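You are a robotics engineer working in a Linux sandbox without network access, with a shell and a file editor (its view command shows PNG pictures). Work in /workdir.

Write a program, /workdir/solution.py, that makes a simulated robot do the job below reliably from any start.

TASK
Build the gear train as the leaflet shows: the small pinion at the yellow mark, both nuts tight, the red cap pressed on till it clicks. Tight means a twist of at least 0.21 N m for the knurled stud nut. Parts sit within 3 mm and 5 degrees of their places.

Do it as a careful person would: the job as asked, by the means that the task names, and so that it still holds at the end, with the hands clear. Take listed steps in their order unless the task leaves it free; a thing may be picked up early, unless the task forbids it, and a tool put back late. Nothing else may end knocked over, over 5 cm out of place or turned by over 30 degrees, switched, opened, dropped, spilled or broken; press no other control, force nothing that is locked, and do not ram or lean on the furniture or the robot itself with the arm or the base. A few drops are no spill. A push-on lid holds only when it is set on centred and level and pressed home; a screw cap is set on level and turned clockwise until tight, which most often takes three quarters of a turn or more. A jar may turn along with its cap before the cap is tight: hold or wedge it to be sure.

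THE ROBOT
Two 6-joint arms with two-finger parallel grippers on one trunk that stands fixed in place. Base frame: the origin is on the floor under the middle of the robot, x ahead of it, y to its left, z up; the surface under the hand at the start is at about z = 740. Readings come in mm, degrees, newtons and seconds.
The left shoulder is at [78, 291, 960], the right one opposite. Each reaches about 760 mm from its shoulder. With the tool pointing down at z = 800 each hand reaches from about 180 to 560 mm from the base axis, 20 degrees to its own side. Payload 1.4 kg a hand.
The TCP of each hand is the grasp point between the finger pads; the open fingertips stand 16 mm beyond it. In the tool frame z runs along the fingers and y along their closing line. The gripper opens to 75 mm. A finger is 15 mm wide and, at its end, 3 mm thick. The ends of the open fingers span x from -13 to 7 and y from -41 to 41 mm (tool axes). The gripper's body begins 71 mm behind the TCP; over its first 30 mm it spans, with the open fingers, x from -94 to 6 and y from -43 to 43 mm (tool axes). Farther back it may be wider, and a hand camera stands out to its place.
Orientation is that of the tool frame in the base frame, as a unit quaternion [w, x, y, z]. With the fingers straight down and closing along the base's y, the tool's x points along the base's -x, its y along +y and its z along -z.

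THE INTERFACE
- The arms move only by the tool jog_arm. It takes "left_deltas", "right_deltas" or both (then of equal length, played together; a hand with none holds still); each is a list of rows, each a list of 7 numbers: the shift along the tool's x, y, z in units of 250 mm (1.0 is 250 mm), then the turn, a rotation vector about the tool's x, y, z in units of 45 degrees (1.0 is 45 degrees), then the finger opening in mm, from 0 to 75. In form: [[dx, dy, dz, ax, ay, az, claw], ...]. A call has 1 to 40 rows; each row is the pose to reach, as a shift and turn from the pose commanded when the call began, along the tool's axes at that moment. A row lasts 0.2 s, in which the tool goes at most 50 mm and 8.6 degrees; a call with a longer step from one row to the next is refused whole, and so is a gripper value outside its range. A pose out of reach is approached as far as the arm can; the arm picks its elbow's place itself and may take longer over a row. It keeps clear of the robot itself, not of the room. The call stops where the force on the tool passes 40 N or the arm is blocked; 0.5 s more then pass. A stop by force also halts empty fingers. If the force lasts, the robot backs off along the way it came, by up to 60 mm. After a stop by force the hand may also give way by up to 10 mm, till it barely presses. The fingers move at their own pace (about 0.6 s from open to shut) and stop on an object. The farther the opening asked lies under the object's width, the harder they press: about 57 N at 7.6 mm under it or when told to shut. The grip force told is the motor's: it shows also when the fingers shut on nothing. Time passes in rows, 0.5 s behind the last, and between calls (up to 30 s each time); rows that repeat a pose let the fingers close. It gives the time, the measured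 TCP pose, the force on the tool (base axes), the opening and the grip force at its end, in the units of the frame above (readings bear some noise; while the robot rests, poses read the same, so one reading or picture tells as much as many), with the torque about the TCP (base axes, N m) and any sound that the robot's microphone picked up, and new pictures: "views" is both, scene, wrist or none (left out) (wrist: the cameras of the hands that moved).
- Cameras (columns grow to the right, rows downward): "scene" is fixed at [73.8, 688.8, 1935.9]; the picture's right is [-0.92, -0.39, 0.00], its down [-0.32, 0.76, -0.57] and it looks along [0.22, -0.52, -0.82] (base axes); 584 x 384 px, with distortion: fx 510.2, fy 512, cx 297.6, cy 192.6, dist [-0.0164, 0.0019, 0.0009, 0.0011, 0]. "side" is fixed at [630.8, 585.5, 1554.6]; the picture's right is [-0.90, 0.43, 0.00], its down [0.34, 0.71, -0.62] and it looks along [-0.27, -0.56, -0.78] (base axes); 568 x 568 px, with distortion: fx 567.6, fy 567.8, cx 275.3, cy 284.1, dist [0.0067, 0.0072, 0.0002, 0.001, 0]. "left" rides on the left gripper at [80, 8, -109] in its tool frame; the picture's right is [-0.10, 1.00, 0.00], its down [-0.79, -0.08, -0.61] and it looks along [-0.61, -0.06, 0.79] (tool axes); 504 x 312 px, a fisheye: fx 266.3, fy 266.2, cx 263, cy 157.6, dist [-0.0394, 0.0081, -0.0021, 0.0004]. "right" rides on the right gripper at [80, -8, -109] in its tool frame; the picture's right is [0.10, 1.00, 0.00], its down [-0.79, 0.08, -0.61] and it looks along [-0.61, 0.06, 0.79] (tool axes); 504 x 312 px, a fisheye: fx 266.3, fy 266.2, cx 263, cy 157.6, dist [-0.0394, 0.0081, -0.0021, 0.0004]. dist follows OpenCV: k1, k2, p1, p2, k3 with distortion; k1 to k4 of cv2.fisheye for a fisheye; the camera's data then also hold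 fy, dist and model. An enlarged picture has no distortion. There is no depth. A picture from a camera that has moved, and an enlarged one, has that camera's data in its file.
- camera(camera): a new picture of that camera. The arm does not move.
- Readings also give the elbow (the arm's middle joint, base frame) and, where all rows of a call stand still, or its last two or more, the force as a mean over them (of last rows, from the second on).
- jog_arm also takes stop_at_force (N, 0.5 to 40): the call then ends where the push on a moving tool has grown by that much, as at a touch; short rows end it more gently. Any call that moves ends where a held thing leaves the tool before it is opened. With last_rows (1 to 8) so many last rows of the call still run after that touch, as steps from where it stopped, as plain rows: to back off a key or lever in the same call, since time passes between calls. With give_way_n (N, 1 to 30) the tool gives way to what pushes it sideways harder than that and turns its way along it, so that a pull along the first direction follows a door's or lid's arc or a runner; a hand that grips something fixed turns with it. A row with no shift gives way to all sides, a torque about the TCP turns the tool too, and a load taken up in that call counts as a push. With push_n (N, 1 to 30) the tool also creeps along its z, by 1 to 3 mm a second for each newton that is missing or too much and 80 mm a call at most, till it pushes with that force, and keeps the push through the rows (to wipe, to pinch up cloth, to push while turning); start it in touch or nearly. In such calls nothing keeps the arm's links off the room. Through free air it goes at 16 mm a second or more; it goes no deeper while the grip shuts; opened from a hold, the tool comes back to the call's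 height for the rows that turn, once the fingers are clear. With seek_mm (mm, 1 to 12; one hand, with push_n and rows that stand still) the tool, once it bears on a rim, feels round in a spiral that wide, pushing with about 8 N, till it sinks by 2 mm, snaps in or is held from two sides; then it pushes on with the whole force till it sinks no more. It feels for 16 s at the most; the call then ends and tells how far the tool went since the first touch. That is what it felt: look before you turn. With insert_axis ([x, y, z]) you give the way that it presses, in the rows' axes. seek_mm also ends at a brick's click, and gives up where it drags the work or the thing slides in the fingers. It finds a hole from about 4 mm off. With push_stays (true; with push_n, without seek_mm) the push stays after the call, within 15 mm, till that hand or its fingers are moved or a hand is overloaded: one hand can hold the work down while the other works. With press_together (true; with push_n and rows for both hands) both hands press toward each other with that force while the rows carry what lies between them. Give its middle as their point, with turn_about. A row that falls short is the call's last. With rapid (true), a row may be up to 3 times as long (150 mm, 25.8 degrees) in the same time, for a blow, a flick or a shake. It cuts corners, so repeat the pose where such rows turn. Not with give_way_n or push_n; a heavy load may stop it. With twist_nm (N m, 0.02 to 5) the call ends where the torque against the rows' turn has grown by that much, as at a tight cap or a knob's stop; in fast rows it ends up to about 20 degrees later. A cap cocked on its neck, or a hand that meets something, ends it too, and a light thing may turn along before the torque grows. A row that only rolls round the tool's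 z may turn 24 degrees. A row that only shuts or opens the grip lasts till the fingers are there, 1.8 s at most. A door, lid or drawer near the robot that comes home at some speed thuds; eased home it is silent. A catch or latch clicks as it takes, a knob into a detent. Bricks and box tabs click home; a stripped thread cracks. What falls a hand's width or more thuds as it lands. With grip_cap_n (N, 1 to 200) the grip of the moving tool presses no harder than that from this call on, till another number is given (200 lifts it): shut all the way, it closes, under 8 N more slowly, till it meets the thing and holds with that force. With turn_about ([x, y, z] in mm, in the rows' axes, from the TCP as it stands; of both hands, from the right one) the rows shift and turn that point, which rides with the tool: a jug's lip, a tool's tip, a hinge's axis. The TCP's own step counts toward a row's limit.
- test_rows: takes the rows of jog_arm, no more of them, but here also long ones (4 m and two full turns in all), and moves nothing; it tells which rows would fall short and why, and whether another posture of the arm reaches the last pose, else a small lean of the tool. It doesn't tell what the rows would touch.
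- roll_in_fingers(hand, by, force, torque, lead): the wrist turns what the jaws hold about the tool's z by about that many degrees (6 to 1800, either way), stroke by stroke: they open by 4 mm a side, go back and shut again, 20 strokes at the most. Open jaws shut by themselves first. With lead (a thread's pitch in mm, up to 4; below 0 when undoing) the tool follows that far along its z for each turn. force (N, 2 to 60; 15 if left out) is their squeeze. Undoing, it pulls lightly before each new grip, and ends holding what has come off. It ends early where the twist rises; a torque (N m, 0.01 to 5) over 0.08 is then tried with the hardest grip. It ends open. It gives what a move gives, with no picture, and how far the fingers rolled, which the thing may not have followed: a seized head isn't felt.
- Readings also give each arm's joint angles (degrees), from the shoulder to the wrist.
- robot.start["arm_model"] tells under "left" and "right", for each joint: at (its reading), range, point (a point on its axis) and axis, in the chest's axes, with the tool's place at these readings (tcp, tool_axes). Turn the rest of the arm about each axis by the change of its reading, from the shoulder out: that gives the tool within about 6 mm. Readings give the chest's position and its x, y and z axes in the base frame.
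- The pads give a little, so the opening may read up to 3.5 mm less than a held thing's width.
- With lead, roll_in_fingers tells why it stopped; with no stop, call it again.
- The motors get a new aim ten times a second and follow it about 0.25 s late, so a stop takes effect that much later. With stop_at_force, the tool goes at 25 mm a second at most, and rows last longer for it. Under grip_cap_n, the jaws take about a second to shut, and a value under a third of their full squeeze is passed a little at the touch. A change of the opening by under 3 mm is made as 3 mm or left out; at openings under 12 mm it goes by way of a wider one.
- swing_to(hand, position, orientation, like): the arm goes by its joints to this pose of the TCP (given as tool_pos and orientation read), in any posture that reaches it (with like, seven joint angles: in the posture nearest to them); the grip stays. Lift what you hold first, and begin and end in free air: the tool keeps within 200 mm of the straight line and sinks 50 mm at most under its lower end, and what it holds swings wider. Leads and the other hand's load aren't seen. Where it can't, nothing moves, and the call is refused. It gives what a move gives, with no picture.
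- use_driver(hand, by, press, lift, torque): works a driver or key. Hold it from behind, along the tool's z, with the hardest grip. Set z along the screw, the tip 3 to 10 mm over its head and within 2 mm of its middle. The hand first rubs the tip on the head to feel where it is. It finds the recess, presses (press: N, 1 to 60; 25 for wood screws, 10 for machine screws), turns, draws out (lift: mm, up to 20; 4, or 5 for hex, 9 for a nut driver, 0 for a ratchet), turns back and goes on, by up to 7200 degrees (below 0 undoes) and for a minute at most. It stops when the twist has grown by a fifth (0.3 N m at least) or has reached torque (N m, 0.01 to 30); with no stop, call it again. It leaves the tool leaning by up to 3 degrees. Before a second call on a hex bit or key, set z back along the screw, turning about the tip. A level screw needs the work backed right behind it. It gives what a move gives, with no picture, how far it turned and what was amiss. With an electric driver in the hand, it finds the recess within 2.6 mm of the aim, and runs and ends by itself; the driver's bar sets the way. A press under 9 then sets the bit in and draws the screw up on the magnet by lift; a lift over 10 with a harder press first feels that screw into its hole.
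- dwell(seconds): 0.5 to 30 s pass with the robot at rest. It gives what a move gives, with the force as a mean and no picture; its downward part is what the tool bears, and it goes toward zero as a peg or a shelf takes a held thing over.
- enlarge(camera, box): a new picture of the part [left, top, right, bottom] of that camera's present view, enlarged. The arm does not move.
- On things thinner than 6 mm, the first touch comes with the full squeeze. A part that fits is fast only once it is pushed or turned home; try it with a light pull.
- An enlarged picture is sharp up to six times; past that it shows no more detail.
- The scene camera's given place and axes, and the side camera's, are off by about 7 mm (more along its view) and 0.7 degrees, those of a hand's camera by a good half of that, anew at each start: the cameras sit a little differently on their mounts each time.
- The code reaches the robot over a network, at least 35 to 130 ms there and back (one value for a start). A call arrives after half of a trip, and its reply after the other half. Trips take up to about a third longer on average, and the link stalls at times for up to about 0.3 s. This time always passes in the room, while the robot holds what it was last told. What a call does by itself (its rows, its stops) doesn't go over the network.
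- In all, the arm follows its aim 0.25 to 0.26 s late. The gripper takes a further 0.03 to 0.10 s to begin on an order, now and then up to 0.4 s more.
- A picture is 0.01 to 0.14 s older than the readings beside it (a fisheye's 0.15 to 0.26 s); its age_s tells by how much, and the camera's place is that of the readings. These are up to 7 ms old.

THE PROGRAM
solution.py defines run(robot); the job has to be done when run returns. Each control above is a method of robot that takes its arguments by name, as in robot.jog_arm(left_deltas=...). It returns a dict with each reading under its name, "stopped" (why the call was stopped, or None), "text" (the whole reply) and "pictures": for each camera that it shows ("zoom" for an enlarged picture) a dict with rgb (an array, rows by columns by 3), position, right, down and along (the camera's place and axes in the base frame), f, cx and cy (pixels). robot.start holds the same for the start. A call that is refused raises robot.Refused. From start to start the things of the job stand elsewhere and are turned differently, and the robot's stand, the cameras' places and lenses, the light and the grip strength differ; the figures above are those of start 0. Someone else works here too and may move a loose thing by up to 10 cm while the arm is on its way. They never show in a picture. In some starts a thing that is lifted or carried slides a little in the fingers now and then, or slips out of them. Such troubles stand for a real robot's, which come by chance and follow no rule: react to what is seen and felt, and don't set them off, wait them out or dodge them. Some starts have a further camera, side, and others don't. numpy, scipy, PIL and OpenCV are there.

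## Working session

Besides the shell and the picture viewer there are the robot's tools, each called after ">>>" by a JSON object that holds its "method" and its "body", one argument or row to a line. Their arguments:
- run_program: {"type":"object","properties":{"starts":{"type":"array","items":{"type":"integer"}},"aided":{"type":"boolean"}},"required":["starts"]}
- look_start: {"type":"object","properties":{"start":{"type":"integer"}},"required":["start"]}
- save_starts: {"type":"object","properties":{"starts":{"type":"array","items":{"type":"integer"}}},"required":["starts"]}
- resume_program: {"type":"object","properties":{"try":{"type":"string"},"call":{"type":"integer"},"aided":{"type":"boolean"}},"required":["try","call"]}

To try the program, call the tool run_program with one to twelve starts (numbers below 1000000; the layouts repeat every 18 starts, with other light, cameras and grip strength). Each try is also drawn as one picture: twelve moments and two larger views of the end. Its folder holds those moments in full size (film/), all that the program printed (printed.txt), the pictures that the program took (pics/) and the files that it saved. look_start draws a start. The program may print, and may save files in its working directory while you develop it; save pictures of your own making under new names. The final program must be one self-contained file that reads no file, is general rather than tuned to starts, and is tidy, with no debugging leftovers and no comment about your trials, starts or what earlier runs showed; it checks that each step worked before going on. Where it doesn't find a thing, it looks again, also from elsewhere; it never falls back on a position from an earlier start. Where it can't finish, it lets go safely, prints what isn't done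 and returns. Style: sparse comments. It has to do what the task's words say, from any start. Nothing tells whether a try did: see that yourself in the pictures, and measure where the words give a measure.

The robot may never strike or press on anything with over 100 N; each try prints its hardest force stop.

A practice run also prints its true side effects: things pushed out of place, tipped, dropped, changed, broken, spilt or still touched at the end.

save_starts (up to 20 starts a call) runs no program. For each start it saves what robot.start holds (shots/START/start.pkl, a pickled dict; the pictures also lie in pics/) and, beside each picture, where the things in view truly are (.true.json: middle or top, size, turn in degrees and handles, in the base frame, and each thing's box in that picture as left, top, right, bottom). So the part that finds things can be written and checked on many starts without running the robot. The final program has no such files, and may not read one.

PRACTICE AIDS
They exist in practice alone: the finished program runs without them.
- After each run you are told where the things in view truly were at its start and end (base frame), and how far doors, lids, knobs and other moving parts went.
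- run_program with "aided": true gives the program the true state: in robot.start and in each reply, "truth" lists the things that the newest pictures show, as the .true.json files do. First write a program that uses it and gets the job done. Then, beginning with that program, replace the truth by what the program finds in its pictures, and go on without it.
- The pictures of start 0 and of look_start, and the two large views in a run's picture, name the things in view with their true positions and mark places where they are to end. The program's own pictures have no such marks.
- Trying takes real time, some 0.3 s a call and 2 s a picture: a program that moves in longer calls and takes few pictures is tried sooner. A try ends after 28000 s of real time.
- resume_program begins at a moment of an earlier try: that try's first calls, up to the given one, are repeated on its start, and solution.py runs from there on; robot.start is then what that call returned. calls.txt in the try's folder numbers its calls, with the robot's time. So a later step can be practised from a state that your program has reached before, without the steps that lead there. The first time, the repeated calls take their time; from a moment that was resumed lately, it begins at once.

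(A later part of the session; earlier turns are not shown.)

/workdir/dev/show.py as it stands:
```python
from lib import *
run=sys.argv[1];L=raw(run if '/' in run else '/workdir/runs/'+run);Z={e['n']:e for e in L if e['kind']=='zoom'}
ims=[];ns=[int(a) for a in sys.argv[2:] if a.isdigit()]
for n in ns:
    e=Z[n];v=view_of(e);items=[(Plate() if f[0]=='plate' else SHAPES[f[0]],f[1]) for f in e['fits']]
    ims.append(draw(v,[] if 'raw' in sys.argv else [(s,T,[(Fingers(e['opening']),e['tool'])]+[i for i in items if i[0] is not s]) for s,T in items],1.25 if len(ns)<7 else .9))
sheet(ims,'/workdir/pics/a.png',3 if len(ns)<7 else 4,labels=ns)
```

>>> {"method": "run_program", "body": {
  "starts": [3,11,1,9,14],
  "aided": true
}}

```text
start 3: the program ran to its end; ended at 965 s after 381 calls; force stops 0; side effects: none; picture: runs/036_start3/film.png
truly, at the start (base frame, mm): bronze gear bush middle [461.0, -35.0, 761.0], turned -62.0 degrees; bronze gear bush middle [191.0, -104.0, 761.0], turned 16.0 degrees; bronze gear bush middle [287.0, 239.0, 761.0], turned 84.0 degrees; small pinion middle [329.0, 61.0, 746.0], turned 67.0 degrees; short spacer middle [388.0, -21.0, 746.0], turned -89.0 degrees; long spacer middle [430.0, 233.0, 752.0], turned 33.0 degrees; double gear middle [237.0, -287.0, 758.0], turned -177.0 degrees; brass gear middle [259.0, -453.0, 752.0], turned -117.0 degrees; orange tie bar middle [445.0, -422.0, 745.0], turned -139.0 degrees; knurled stud nut middle [388.0, 177.0, 749.0], turned -135.0 degrees; knurled stud nut middle [476.0, 20.0, 749.0], turned -107.0 degrees; red dust cap middle [409.0, -273.0, 748.0], turned 81.0 degrees; green gear quadrant middle [305.0, -100.0, 784.0], turned -90.0 degrees; leaflet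 middle [657.0, -73.0, 873.0], turned -95.0 degrees
truly, at the end (base frame, mm): bronze gear bush middle [305.0, -152.0, 783.0], turned 106.0 degrees; bronze gear bush middle [305.0, -100.0, 783.0], turned 8.0 degrees; bronze gear bush middle [305.0, -48.0, 783.0], turned 50.0 degrees; small pinion middle [306.0, -48.0, 772.0], turned -45.0 degrees; short spacer middle [305.0, -152.0, 772.0], turned -55.0 degrees; long spacer middle [430.0, 233.0, 752.0], turned 33.0 degrees; double gear middle [168.0, -152.0, 765.0], turned -114.0 degrees; brass gear middle [259.0, -453.0, 752.0], turned -117.0 degrees; orange tie bar middle [445.0, -422.0, 745.0], turned -139.0 degrees; knurled stud nut middle [388.0, 177.0, 749.0], turned -135.0 degrees; knurled stud nut middle [476.0, 20.0, 749.0], turned -107.0 degrees; red dust cap middle [409.0, -273.0, 748.0], turned 81.0 degrees; leaflet middle [657.0, -73.0, 873.0], turned -95.0 degrees; green gear quadrant middle [305.0, -100.0, 784.0], turned -90.0 degrees
| bush@47,57 c60 n3 l97/97 e2 | bush@-11,0 c102 n4 l0/0 e1 n3 l0/0 e1 | bush@30,-45 c161 n3 l97/97 e2 n3 l0/0 e1 | pinion@6,76 c221 n3 l0/180 e2 <the short spacer is not where it> n3 l0/0 e1 | short spacer@52,-19 c270 n3 l0/0 e1 | double gear@-9,-26 c310 GAVE UP search too long

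start 11: the program ran to its end; ended at 1499 s after 555 calls; force stops 0; side effects: none; picture: runs/036_start11/film.png
truly, at the start (base frame, mm): bronze gear bush middle [402.0, 371.0, 761.0], turned 69.0 degrees; bronze gear bush middle [365.0, 64.0, 761.0], turned 50.0 degrees; bronze gear bush middle [383.0, 297.0, 761.0], turned -13.0 degrees; small pinion middle [476.0, 156.0, 746.0], turned 83.0 degrees; short spacer middle [489.0, 331.0, 746.0], turned 17.0 degrees; long spacer middle [608.0, 244.0, 752.0], turned 102.0 degrees; double gear middle [391.0, -122.0, 758.0], turned 4.0 degrees; brass gear middle [459.0, -400.0, 752.0], turned -104.0 degrees; orange tie bar middle [624.0, -189.0, 745.0], turned -76.0 degrees; knurled stud nut middle [566.0, 107.0, 749.0], turned -32.0 degrees; knurled stud nut middle [627.0, 102.0, 749.0], turned -177.0 degrees; red dust cap middle [468.0, -319.0, 748.0], turned -174.0 degrees; green gear quadrant middle [505.0, -50.0, 784.0], turned -90.0 degrees
truly, at the end (base frame, mm): bronze gear bush middle [505.0, 2.0, 783.0], turned 20.0 degrees; bronze gear bush middle [505.0, -102.0, 783.0], turned -135.0 degrees; bronze gear bush middle [505.0, -50.0, 783.0], turned -22.0 degrees; small pinion middle [505.0, 2.0, 772.0], turned 39.0 degrees; short spacer middle [505.0, -102.0, 772.0], turned -62.0 degrees; long spacer middle [505.0, 2.0, 790.0], turned -150.0 degrees; double gear middle [506.0, -50.0, 784.0], turned 10.0 degrees; brass gear middle [506.0, -102.0, 791.0], turned -20.0 degrees; orange tie bar middle [415.0, -97.0, 754.0], turned -79.0 degrees; knurled stud nut middle [566.0, 107.0, 749.0], turned -32.0 degrees; knurled stud nut middle [627.0, 102.0, 749.0], turned -177.0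 degrees; red dust cap middle [468.0, -319.0, 748.0], turned -174.0 degrees; green gear quadrant middle [505.0, -50.0, 784.0], turned -90.0 degrees
| bush@-16,101 c59 n3 l0/0 e2 | bush@-20,16 c97 n3 l97/97 e0 n3 l0/0 e2 | bush@-57,2 c157 n3 l0/0 e0 | pinion@-2,75 c198 n3 l0/0 e2 | short spacer@-1,50 c243 n30 l0/0 e2 | double gear@-21,-14 c315 n3 l22/22 e1 | long spacer@10,84 c360 n3 l90/90 e2 n3 l0/0 e2 | brass gear@-8,-143 c419 n3 l0/0 e2 <the tie bar is not where it was > n3 l0/0 e3 | tie bar@-13,-25 c476 GAVE UP search too long

start 1: the program ran to its end; ended at 2204 s after 919 calls; force stops 0; side effects: none; picture: runs/036_start1/film.png
truly, at the start (base frame, mm): bronze gear bush middle [243.0, 338.0, 761.0], turned -56.0 degrees; bronze gear bush middle [254.0, 77.0, 761.0], turned -40.0 degrees; bronze gear bush middle [253.0, 285.0, 761.0], turned 18.0 degrees; small pinion middle [338.0, 226.0, 746.0], turned 132.0 degrees; short spacer middle [450.0, 16.0, 746.0], turned -11.0 degrees; long spacer middle [461.0, 121.0, 752.0], turned 171.0 degrees; double gear middle [294.0, -203.0, 758.0], turned -141.0 degrees; brass gear middle [291.0, -344.0, 752.0], turned -7.0 degrees; orange tie bar middle [398.0, -276.0, 745.0], turned -87.0 degrees; knurled stud nut middle [507.0, 161.0, 749.0], turned -91.0 degrees; knurled stud nut middle [416.0, 237.0, 749.0], turned 2.0 degrees; red dust cap middle [471.0, -198.0, 748.0], turned -13.0 degrees; green gear quadrant middle [355.0, 0.0, 784.0], turned -90.0 degrees
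truly, at the end (base frame, mm): bronze gear bush middle [355.0, -52.0, 783.0], turned -138.0 degrees; bronze gear bush middle [355.0, 52.0, 783.0], turned -56.0 degrees; bronze gear bush middle [355.0, 0.0, 783.0], turned 13.0 degrees; small pinion middle [355.0, 52.0, 772.0], turned -124.0 degrees; short spacer middle [355.0, -52.0, 772.0], turned -11.0 degrees; long spacer middle [355.0, 52.0, 790.0], turned 152.0 degrees; double gear middle [355.0, 0.0, 784.0], turned -90.0 degrees; brass gear middle [355.0, -52.0, 791.0], turned 74.0 degrees; orange tie bar middle [355.0, 0.0, 809.0], turned -90.0 degrees; knurled stud nut middle [355.0, 52.0, 823.0], turned -117.0 degrees; knurled stud nut middle [355.0, -52.0, 823.0], turned -124.0 degrees; red dust cap middle [355.0, 0.0, 822.0], turned 10.0 degrees; green gear quadrant middle [355.0, 0.0, 784.0], turned -90.0 degrees; leaflet middle [601.0, -97.0, 873.0], turned -90.0 degrees
| bush@-2,54 c57 n3 l0/0 e0 | bush@-22,58 c92 n3 l0/0 e2 | bush@-15,8 c128 n3 l0/0 e1 | pinion@-1,79 c170 n9 l49/49 e2 | short spacer@19,-37 c232 n3 l0/0 e1 | double gear@-16,-58 c270 n17 l29/30 e2 | long spacer@18,63 c338 n3 l0/0 e1 | brass gear@-9,-118 c378 n3 l0/0 e3 | tie bar@6,-35 c422 n3 l0/180 e1 | nut@5,77 c472 n3 l179/180 e4 n9 l90/90 e1 n10 l0/0 e1 | nut@12,17 c678 n10 l179/180 e5 n9 l89/90 e2 n10 l0/0 e1 | cap@49,-93 c890 n3 l0/0 e1 BUILT

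start 9: the program ran to its end; ended at 565 s after 226 calls; force stops 0; side effects: none; picture: runs/036_start9/film.png
truly, at the start (base frame, mm): bronze gear bush middle [474.0, 134.0, 761.0], turned -131.0 degrees; bronze gear bush middle [282.0, 176.0, 761.0], turned 96.0 degrees; bronze gear bush middle [213.0, -20.0, 761.0], turned -157.0 degrees; small pinion middle [307.0, 66.0, 746.0], turned 16.0 degrees; short spacer middle [307.0, 130.0, 746.0], turned -16.0 degrees; long spacer middle [440.0, -98.0, 752.0], turned 43.0 degrees; double gear middle [234.0, -193.0, 758.0], turned -96.0 degrees; brass gear middle [338.0, -401.0, 752.0], turned -162.0 degrees; orange tie bar middle [475.0, -392.0, 745.0], turned 152.0 degrees; knurled stud nut middle [470.0, 43.0, 749.0], turned -14.0 degrees; knurled stud nut middle [483.0, 308.0, 749.0], turned -171.0 degrees; red dust cap middle [452.0, -160.0, 748.0], turned 125.0 degrees; green gear quadrant middle [355.0, -100.0, 784.0], turned -90.0 degrees
truly, at the end (base frame, mm): bronze gear bush middle [355.0, -48.0, 783.0], turned -159.0 degrees; bronze gear bush middle [327.0, 63.0, 759.0], turned 78.0 degrees; bronze gear bush middle [213.0, -20.0, 761.0], turned -157.0 degrees; small pinion middle [306.0, 66.0, 746.0], turned 17.0 degrees; short spacer middle [307.0, 130.0, 746.0], turned -16.0 degrees; long spacer middle [440.0, -98.0, 752.0], turned 43.0 degrees; double gear middle [234.0, -193.0, 758.0], turned -96.0 degrees; brass gear middle [338.0, -401.0, 752.0], turned -162.0 degrees; orange tie bar middle [475.0, -392.0, 745.0], turned 152.0 degrees; knurled stud nut middle [470.0, 43.0, 749.0], turned -14.0 degrees; knurled stud nut middle [483.0, 308.0, 749.0], turned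 -171.0 degrees; red dust cap middle [452.0, -160.0, 748.0], turned 125.0 degrees; green gear quadrant middle [355.0, -100.0, 784.0], turned -90.0 degrees; leaflet middle [677.0, -159.0, 873.0], turned -84.0 degrees
| bush@3,61 c60 n3 l0/0 e1 <the bush is not where it was see> n3 l0/0 e1 | bush@-0,106 c108 n23 l1/70 e72 <the bush is not where it was see> GAVE UP search too long

start 14: the program ran to its end; ended at 1277 s after 554 calls; force stops 0; side effects: none; picture: runs/036_start14/film.png
truly, at the start (base frame, mm): bronze gear bush middle [541.0, 38.0, 761.0], turned 110.0 degrees; bronze gear bush middle [344.0, 462.0, 761.0], turned 111.0 degrees; bronze gear bush middle [502.0, 287.0, 761.0], turned -73.0 degrees; small pinion middle [442.0, 402.0, 746.0], turned -97.0 degrees; short spacer middle [537.0, 374.0, 746.0], turned -24.0 degrees; long spacer middle [503.0, 170.0, 752.0], turned 45.0 degrees; double gear middle [422.0, -105.0, 758.0], turned -118.0 degrees; brass gear middle [366.0, -227.0, 752.0], turned -180.0 degrees; orange tie bar middle [540.0, -251.0, 745.0], turned -113.0 degrees; knurled stud nut middle [423.0, 280.0, 749.0], turned 136.0 degrees; knurled stud nut middle [345.0, 334.0, 749.0], turned -48.0 degrees; red dust cap middle [579.0, -41.0, 748.0], turned -150.0 degrees; green gear quadrant middle [405.0, 100.0, 784.0], turned -90.0 degrees
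truly, at the end (base frame, mm): bronze gear bush middle [405.0, 100.0, 783.0], turned 102.0 degrees; bronze gear bush middle [405.0, 48.0, 783.0], turned -178.0 degrees; bronze gear bush middle [405.0, 152.0, 783.0], turned -103.0 degrees; small pinion middle [405.0, 152.0, 772.0], turned -65.0 degrees; short spacer middle [405.0, 48.0, 772.0], turned -101.0 degrees; long spacer middle [405.0, 152.0, 790.0], turned -30.0 degrees; double gear middle [405.0, 100.0, 784.0], turned -134.0 degrees; brass gear middle [405.0, 48.0, 791.0], turned -145.0 degrees; orange tie bar middle [405.0, 100.0, 809.0], turned -90.0 degrees; knurled stud nut middle [237.0, 504.0, 754.0], turned 110.0 degrees; knurled stud nut middle [345.0, 334.0, 749.0], turned -48.0 degrees; red dust cap middle [579.0, -41.0, 748.0], turned -150.0 degrees; green gear quadrant middle [405.0, 100.0, 784.0], turned -90.0 degrees
| bush@13,73 c59 n3 l0/0 e2 | bush@-22,99 c95 n6 l97/98 e3 n3 l0/0 e4 | bush@-3,-19 c145 n3 l97/97 e1 n3 l0/0 e1 | pinion@-1,59 c205 n3 l0/0 e2 | short spacer@5,-34 c245 n3 l11/11 e1 | double gear@14,-87 c288 n3 l0/0 e3 <stopped in row 6 (left hand): th> n3 l0/0 e5 | long spacer@-0,55 c352 n3 l0/0 e0 | brass gear@-12,-186 c393 n3 l0/0 e7 | tie bar@48,-136 c438 n3 l0/0 e5 | nut@-2,63 c481 GAVE UP search too long
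```

```bash
cd /workdir; for s in 3 11 9 14; do echo == $s; n=$(grep -n DROPPED runs/036_start$s/trace.txt | tail -1 | cut -d: -f1); tail -n +$n runs/036_start$s/trace.txt | cut -c1-130 | awk '{ $1=""; $2=""; print }' | sed 's/  */ /g' | head -48; done
```

```text
== 3
 p113 DROPPED double gear [ -8.84 -25.7 -22. ]
 p113 checkpoint 310
 p113 SETBACK dropped
 p115 plate 0.84 937 [ 0.28 -0.06 0.09] [ 0.06 -0.02 -0.03]
 p115 SEATED double gear 0.04 0.20 [-0.28 -0.05 -0.38] [-0.25 0.5 ] 1.12 [-0.04 -0.17 0. ]
 p117 plate 0.78 849 [-0.72 0.02 0.52] [-0.05 -0.18 -0.03]
 p117 SEATED double gear 0.05 0.13 [ 0.35 0.1 -1.64] [0.5 0.31] 47.37 [-0.03 -0.06 -0.01]
 p119 examine double gear 0.44 [ 230.59 -126.87 780.15] 50.57
 p120 examine double gear 0.45 [ 199.36 -147.48 776.76] 49.89
 p121 examine double gear 0.45 [206.16 -22.79 781.14] 50.50
 p122 examine double gear 0.21 [245.81 20.84 785.09] 38.45
 p123 examine double gear 0.30 [ 508.32 -116.62 758.61] 0.04
 p124 examine double gear 0.28 [ 326.04 -143.85 820.43] 27.13
 p125 examine double gear 0.45 [ 306.51 -172.49 821.85] 36.28
 p127 examine double gear 0.40 [ 195.33 -164.07 758.65] 0.03
 p128 examine double gear 0.30 [ 236.59 -165.83 788.68] 54.07
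 p129 examine double gear 0.26 [214.77 20.54 771.15] 37.82
 p130 examine double gear 0.14 [309.86 -9.94 840.32] 27.12
 p131 examine double gear 0.13 [471. 4.88 772.57] 35.30
 p132 examine double gear 0.35 [ 308.07 -125.1 847. ] 43.60
 p133 examine double gear 0.33 [ 340.1 -152.57 802.6 ] 28.91
 p135 examine double gear 0.40 [ 204.69 -149.06 780.45] 50.90
 p136 examine double gear 0.33 [ 230.3 -134.6 787.21] 49.73
 p137 examine double gear 0.14 [223.05 154.2 777.42] 43.21
 p138 examine double gear 0.17 [314.19 -11.21 836.39] 29.51
 p139 examine double gear 0.36 [ 305.05 -122.48 849.01] 43.33
 p140 examine double gear 0.41 [ 295.45 -156.21 857.25] 28.88
 p142 examine double gear 0.39 [ 325.73 -165.89 869.55] 44.27
 p143 examine double gear 0.38 [ 344.58 -181.16 829.6 ] 50.68
 p144 examine double gear 0.25 [ 516.95 -164.79 776.96] 28.21
 p145 examine double gear 0.31 [434.43 202.99 766.42] 9.13
 p146 examine double gear 0.30 [502.23 -53.38 781.63] 28.07
 p147 examine double gear 0.23 [391.67 133.38 758.5 ] 0.05
 p148 examine double gear 0.42 [230.81 -96.01 783.98] 45.35
 p150 examine double gear 0.33 [ 233.7 -169.38 783.97] 34.89
 p151 examine double gear 0.48 [ 200.71 -298.11 784.08] 50.48
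 p152 examine double gear 0.39 [ 212.57 -381.33 781.42] 42.08
 p153 examine double gear 0.22 [ 189.6 -174.35 782.6 ] 37.51
 p154 examine double gear 0.07 [ 296.15 -320.74 780.35] 40.48
 p155 examine double gear 0.27 [ 395.64 -277.36 779.87] 33.41
 p156 examine double gear 0.23 [ 495.23 -501.11 767. ] 23.43
 p158 examine double gear 0.26 [ 393.45 -180.95 783.69] 50.41
 p159 examine double gear 0.27 [ 410.2 -286.9 776.74] 33.97
 p160 examine double gear 0.27 [ 518.52 -287.4 766.89] 22.34
 p161 examine double gear 0.22 [ 509.28 -179.5 782.33] 38.30
 p162 examine double gear 0.19 [ 390.91 -410.91 772.69] 49.28
 p163 examine double gear 0.10 [ 303.2 -311.46 758.6 ] 0.01
 p164 examine double gear 0.27 [ 284.2 -244.64 775.8 ] 35.01
== 11
 p181 DROPPED tie bar [-13.33 -25.32 -22. ]
 p181 checkpoint 476
 p181 SETBACK dropped
 p183 plate 0.84 648 [-0.05 0.39 -0.72] [ 0.17 -0.13 -0.02]
 p183 SEATED tie bar 0.06 0.36 [-0.51 -0.19 7.74] [0.53 0.43] 0.20 [-0.14 -0.11 0.05]
 p185 plate 0.80 447 [-0.42 0.18 -0.12] [-0.01 -0.02 0.16]
 p185 SEATED tie bar 0.04 0.38 [0.24 0.01 0.17] [-0.11 -0.13] -0.30 [-0.31 0. -0.05]
 p187 examine tie bar 0.51 [413.13 -99.27 749.83] 30.30
 p188 examine tie bar 0.82 [707.74 -30.44 775.01] 27.99
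 p189 examine tie bar 0.52 [ 578.56 -211.24 759.97] 30.93
 p190 examine tie bar 0.00 [433.43 88.88 745. ] 0.00
 p191 examine tie bar 0.39 [ 464.62 -220.4 773.36] 33.34
 p192 examine tie bar 0.46 [564.43 343.73 767.95] 21.52
 p194 examine tie bar 0.39 [ 413.31 -101.34 749.82] 31.53
 p195 examine tie bar 0.72 [682.61 -6.17 772.41] 24.71
 p196 examine tie bar 0.48 [ 427.91 -108.96 763.08] 29.86
 p197 examine tie bar 0.24 [276.7 176.58 770.61] 32.79
 p198 examine tie bar 0.56 [607.61 354.29 775.36] 19.52
 p199 examine tie bar 0.74 [ 495.87 -160.34 816.84] 35.05
 p200 examine tie bar 0.28 [478.23 166.62 750.9 ] 20.63
 p201 examine tie bar 0.50 [ 554.5 -103.58 796.45] 23.35
 p203 examine tie bar 0.52 [408.48 -96.56 759.77] 31.62
 p204 examine tie bar 0.65 [ 497.38 -166.44 835.12] 38.17
 p205 examine tie bar 0.41 [ 477.33 -232.77 745.04] 0.07
 p206 examine tie bar 0.55 [ 424.39 -109.06 770.1 ] 27.33
 p207 examine tie bar 0.29 [429.06 128.66 775.03] 32.24
 p208 examine tie bar 0.30 [416.35 136.57 777.94] 29.42
 p209 examine tie bar 0.41 [ 553.89 -129.61 798.21] 20.88
 p211 examine tie bar 0.38 [436.13 -38.2 752.11] 29.94
 p212 examine tie bar 0.76 [667.26 159.32 771.79] 33.65
 p213 examine tie bar 0.33 [467.42 138.57 767.41] 18.73
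 p214 examine tie bar 0.36 [465.88 136.7 772.38] 21.92
 p215 examine tie bar 0.56 [ 605.56 -397.37 761.36] 13.06
 p216 examine tie bar 0.67 [676.4 135.07 772.1 ] 39.67
 p217 examine tie bar 0.56 [721.23 163.58 751.12] 12.96
 p219 examine tie bar 0.03 [1869.71 -396.78 745. ] 0.00
 p220 examine tie bar 0.82 [ 960.29 -292.02 757.25] 20.10
 p221 examine tie bar 0.40 [ 561.54 -130.78 783.14] 19.34
 p222 examine tie bar 0.67 [693.31 7.09 772.95] 36.80
 p223 examine tie bar 0.46 [554.51 -75.54 796.84] 18.98
 p224 examine tie bar 0.40 [ 728.42 -151.42 770.47] 34.86
 p225 examine tie bar 0.55 [ 762.16 -123.27 743.94] 30.03
 p227 examine tie bar 0.46 [ 437.25 -116.04 766.82] 0.02
 p228 examine tie bar 0.43 [ 715.32 -307.04 778.47] 42.28
 p229 examine tie bar 0.38 [ 476.51 -402.07 741.91] 5.12
 p230 examine tie bar 0.37 [ 610.03 -269.32 750.89] 13.08
 p231 examine tie bar 0.45 [ 489.65 -188.49 774.37] 36.80
 p232 examine tie bar 0.38 [ 466.7 -247.77 768.97] 19.61
== 9
 p44 DROPPED bush [ -0.1 106.31 -22. ]
 p44 checkpoint 108
 p44 SETBACK dropped
 p46 examine bush 0.77 [319.07 61.88 759.35] 64.48
 p47 examine bush 0.68 [202.7 -58.26 750.86] 97.06
 p48 examine bush 0.77 [190.25 11.57 750.52] 96.98
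 p49 examine bush 0.50 [216.25 -30.06 753.16] 131.10
 p50 examine bush 0.57 [ 311.67 -302.19 750.71] 96.75
 p51 examine bush 0.55 [207.58 -14.32 770.09] 16.01
 p52 examine bush 0.47 [454.64 7.59 750.78] 97.02
 p53 examine bush 0.69 [178.41 16.77 750.91] 96.99
 p54 examine bush 0.40 [155.67 0.17 750.77] 96.99
 p55 examine bush 0.63 [321.18 61.4 751.04] 96.97
 p56 examine bush 0.79 [318.48 61.17 750.87] 96.98
 p58 examine bush 0.79 [319.36 61.84 759.18] 64.56
 p59 examine bush 0.50 [311.15 30.89 750.73] 97.03
 p60 examine bush 0.72 [297.7 131.27 756.65] 20.28
 p61 examine bush 0.53 [ 364.96 -112. 782.93] 179.97
 p62 examine bush 0.34 [449.32 145.62 770.25] 44.42
 p63 examine bush 0.20 [411.37 -76.06 762.73] 133.45
 p64 examine bush 0.35 [335.58 64.42 750.71] 96.98
 p65 examine bush 0.68 [321.38 61.2 751.24] 97.02
 p66 examine bush 0.82 [317.29 62.21 750.84] 97.02
 p67 examine bush 0.88 [297.9 130.05 763.87] 1.43
 p67 FOUND n23 l1/70 e72
 p67 PLAN bush 2.79 left 38 [-34.73 17.29 134.87 10.28 0.19 -3.06] [-54.18 52.82 68.06 42.38 0.32 0.39]
 p68 loose bush 0.10 0.22 [-2.56 2.4 -0.05] 2.83 [ 0.05 -0.01 -0.01]
 p68 SETBACK the bush is not where it was seen
 p70 examine bush 0.79 [317.47 62.83 759.42] 66.06
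 p71 examine bush 0.67 [193.55 23.47 754.28] 62.77
 p72 examine bush 0.75 [191.63 151.2 754.07] 90.01
 p73 examine bush 0.74 [192.08 164.33 750.63] 96.99
 p74 examine bush 0.72 [186.07 147.87 750.76] 96.99
 p75 examine bush 0.73 [189.52 105.22 750.81] 97.01
 p76 examine bush 0.79 [185.93 76.75 751.14] 97.01
 p77 examine bush 0.73 [184.69 97.57 750.8 ] 96.95
 p78 examine bush 0.73 [191.4 87.97 750.65] 97.01
 p79 examine bush 0.61 [317.17 62.86 763.66] 63.98
 p80 examine bush 0.83 [319.1 61.69 758.44] 67.59
 p82 examine bush 0.85 [317.86 59.92 753.76] 68.04
 p83 examine bush 0.77 [191.15 146.97 750.8 ] 96.98
 p84 examine bush 0.74 [192.3 119.88 750.88] 96.98
 p85 examine bush 0.74 [191.49 223.9 750.77] 97.01
 p86 examine bush 0.72 [201.66 232.8 750.82] 96.99
 p87 examine bush 0.70 [184.63 12. 750.9 ] 96.94
 p88 examine bush 0.73 [191.54 186.62 750.78] 96.99
 p89 examine bush 0.82 [318.94 61.25 750.95] 96.97
 p90 examine bush 0.73 [319.19 63.09 757.36] 69.66
== 14
 p177 DROPPED nut [ -1.98 63.06 -22. ]
 p177 checkpoint 481
 p177 SETBACK dropped
 p179 plate 0.83 389 [ 0.33 0.5 -0.44] [ 0.04 -0.07 0.05]
 p179 SEATED nut 0.05 0.14 [-0.75 0.22 2.38] [-1. 0.17] 0.00 [-0.01 0.38 -0.4 ]
 p181 plate 0.89 308 [0.69 0.19 0.34] [ 0.09 -0.36 0. ]
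 p181 SEATED nut 0.02 0.23 [-0.52 -0.68 -3.71] [-0.77 -0.58] 0.00 [-0.13 -0.14 0.14]
 p183 examine nut 0.31 [502.71 169.95 753.85] 90.03
 p184 examine nut 0.37 [370.78 241.03 753.93] 90.02
 p185 examine nut 0.30 [487.79 79.68 755.46] 116.58
 p186 examine nut 0.47 [ 480.21 -180.48 749.75] 117.24
 p187 examine nut 0.29 [476.48 -83.93 760.38] 56.73
 p188 examine nut 0.31 [ 478.88 -165.19 749.98] 45.38
 p189 examine nut 0.31 [482.12 -4.9 750.13] 65.07
 p191 examine nut 0.47 [350.6 310.1 747.63] 161.72
 p192 examine nut 0.27 [589.86 386.72 757.01] 128.71
 p193 examine nut 0.37 [500.19 186.85 756.35] 63.52
 p194 examine nut 0.48 [439.94 72.65 803.65] 80.72
 p195 examine nut 0.31 [510.09 322.45 753.92] 89.99
 p196 examine nut 0.30 [485.28 95.25 755.18] 56.51
 p197 examine nut 0.54 [434.56 42.45 798.88] 113.46
 p199 examine nut 0.38 [376.16 -5.44 803.42] 122.19
 p200 examine nut 0.29 [470.15 153.04 754.09] 89.99
 p201 examine nut 0.38 [ 486.76 -172.28 746.64] 62.89
 p202 examine nut 0.13 [ 419.7 -146.14 753.84] 90.00
 p203 examine nut 0.24 [365. -69.92 755. ] 83.26
 p204 examine nut 0.29 [489.36 74.62 746.72] 65.61
 p205 examine nut 0.47 [420.31 32.42 832.08] 57.60
 p207 examine nut 0.38 [364.42 330.67 753.94] 90.03
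 p208 examine nut 0.63 [397.19 163.89 802.02] 125.29
 p209 examine nut 0.31 [491.54 357.76 745.66] 57.80
 p210 examine nut 0.33 [497.89 445.54 750.18] 118.22
 p211 examine nut 0.42 [375.4 220.9 766.04] 116.19
 p212 examine nut 0.35 [364.27 281.34 753.91] 89.97
 p213 examine nut 0.29 [623.74 511.17 753.92] 89.96
 p214 examine nut 0.44 [401.04 157.22 794.54] 34.85
 p216 examine nut 0.51 [200.42 75.37 746.57] 83.14
 p217 examine nut 0.48 [200.19 78.36 750.06] 84.87
 p218 examine nut 0.37 [210.87 152.97 753.98] 90.00
 p219 examine nut 0.37 [221.79 -21.34 753.88] 89.98
 p220 examine nut 0.42 [210.81 19.74 753.89] 89.95
 p221 examine nut 0.37 [224.9 184.71 753.85] 89.88
 p222 examine nut 0.37 [224.92 183.05 753.89] 89.89
 p224 examine nut 0.37 [ 838.92 -456.99 752.46] 165.71
 p225 examine nut 0.47 [ 864.52 -558.82 753.92] 90.01
 p226 examine nut 0.54 [447.22 51.81 766.79] 63.60
 p227 examine nut 0.35 [511.15 150.24 753.99] 90.01
 p228 examine nut 0.30 [492.61 110.55 745.46] 55.61
```

```bash
cd /workdir/dev && python show.py 036_start3 118 119 120 126 127 136 && cp ../pics/a.png ../pics/a1.png && python show.py 036_start11 186 187 193 194 202 203 && cp ../pics/a.png ../pics/a2.png && python show.py 036_start9 45 46 56 67 80 82 && cp ../pics/a.png ../pics/a3.png
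```

```text
(no output)
```

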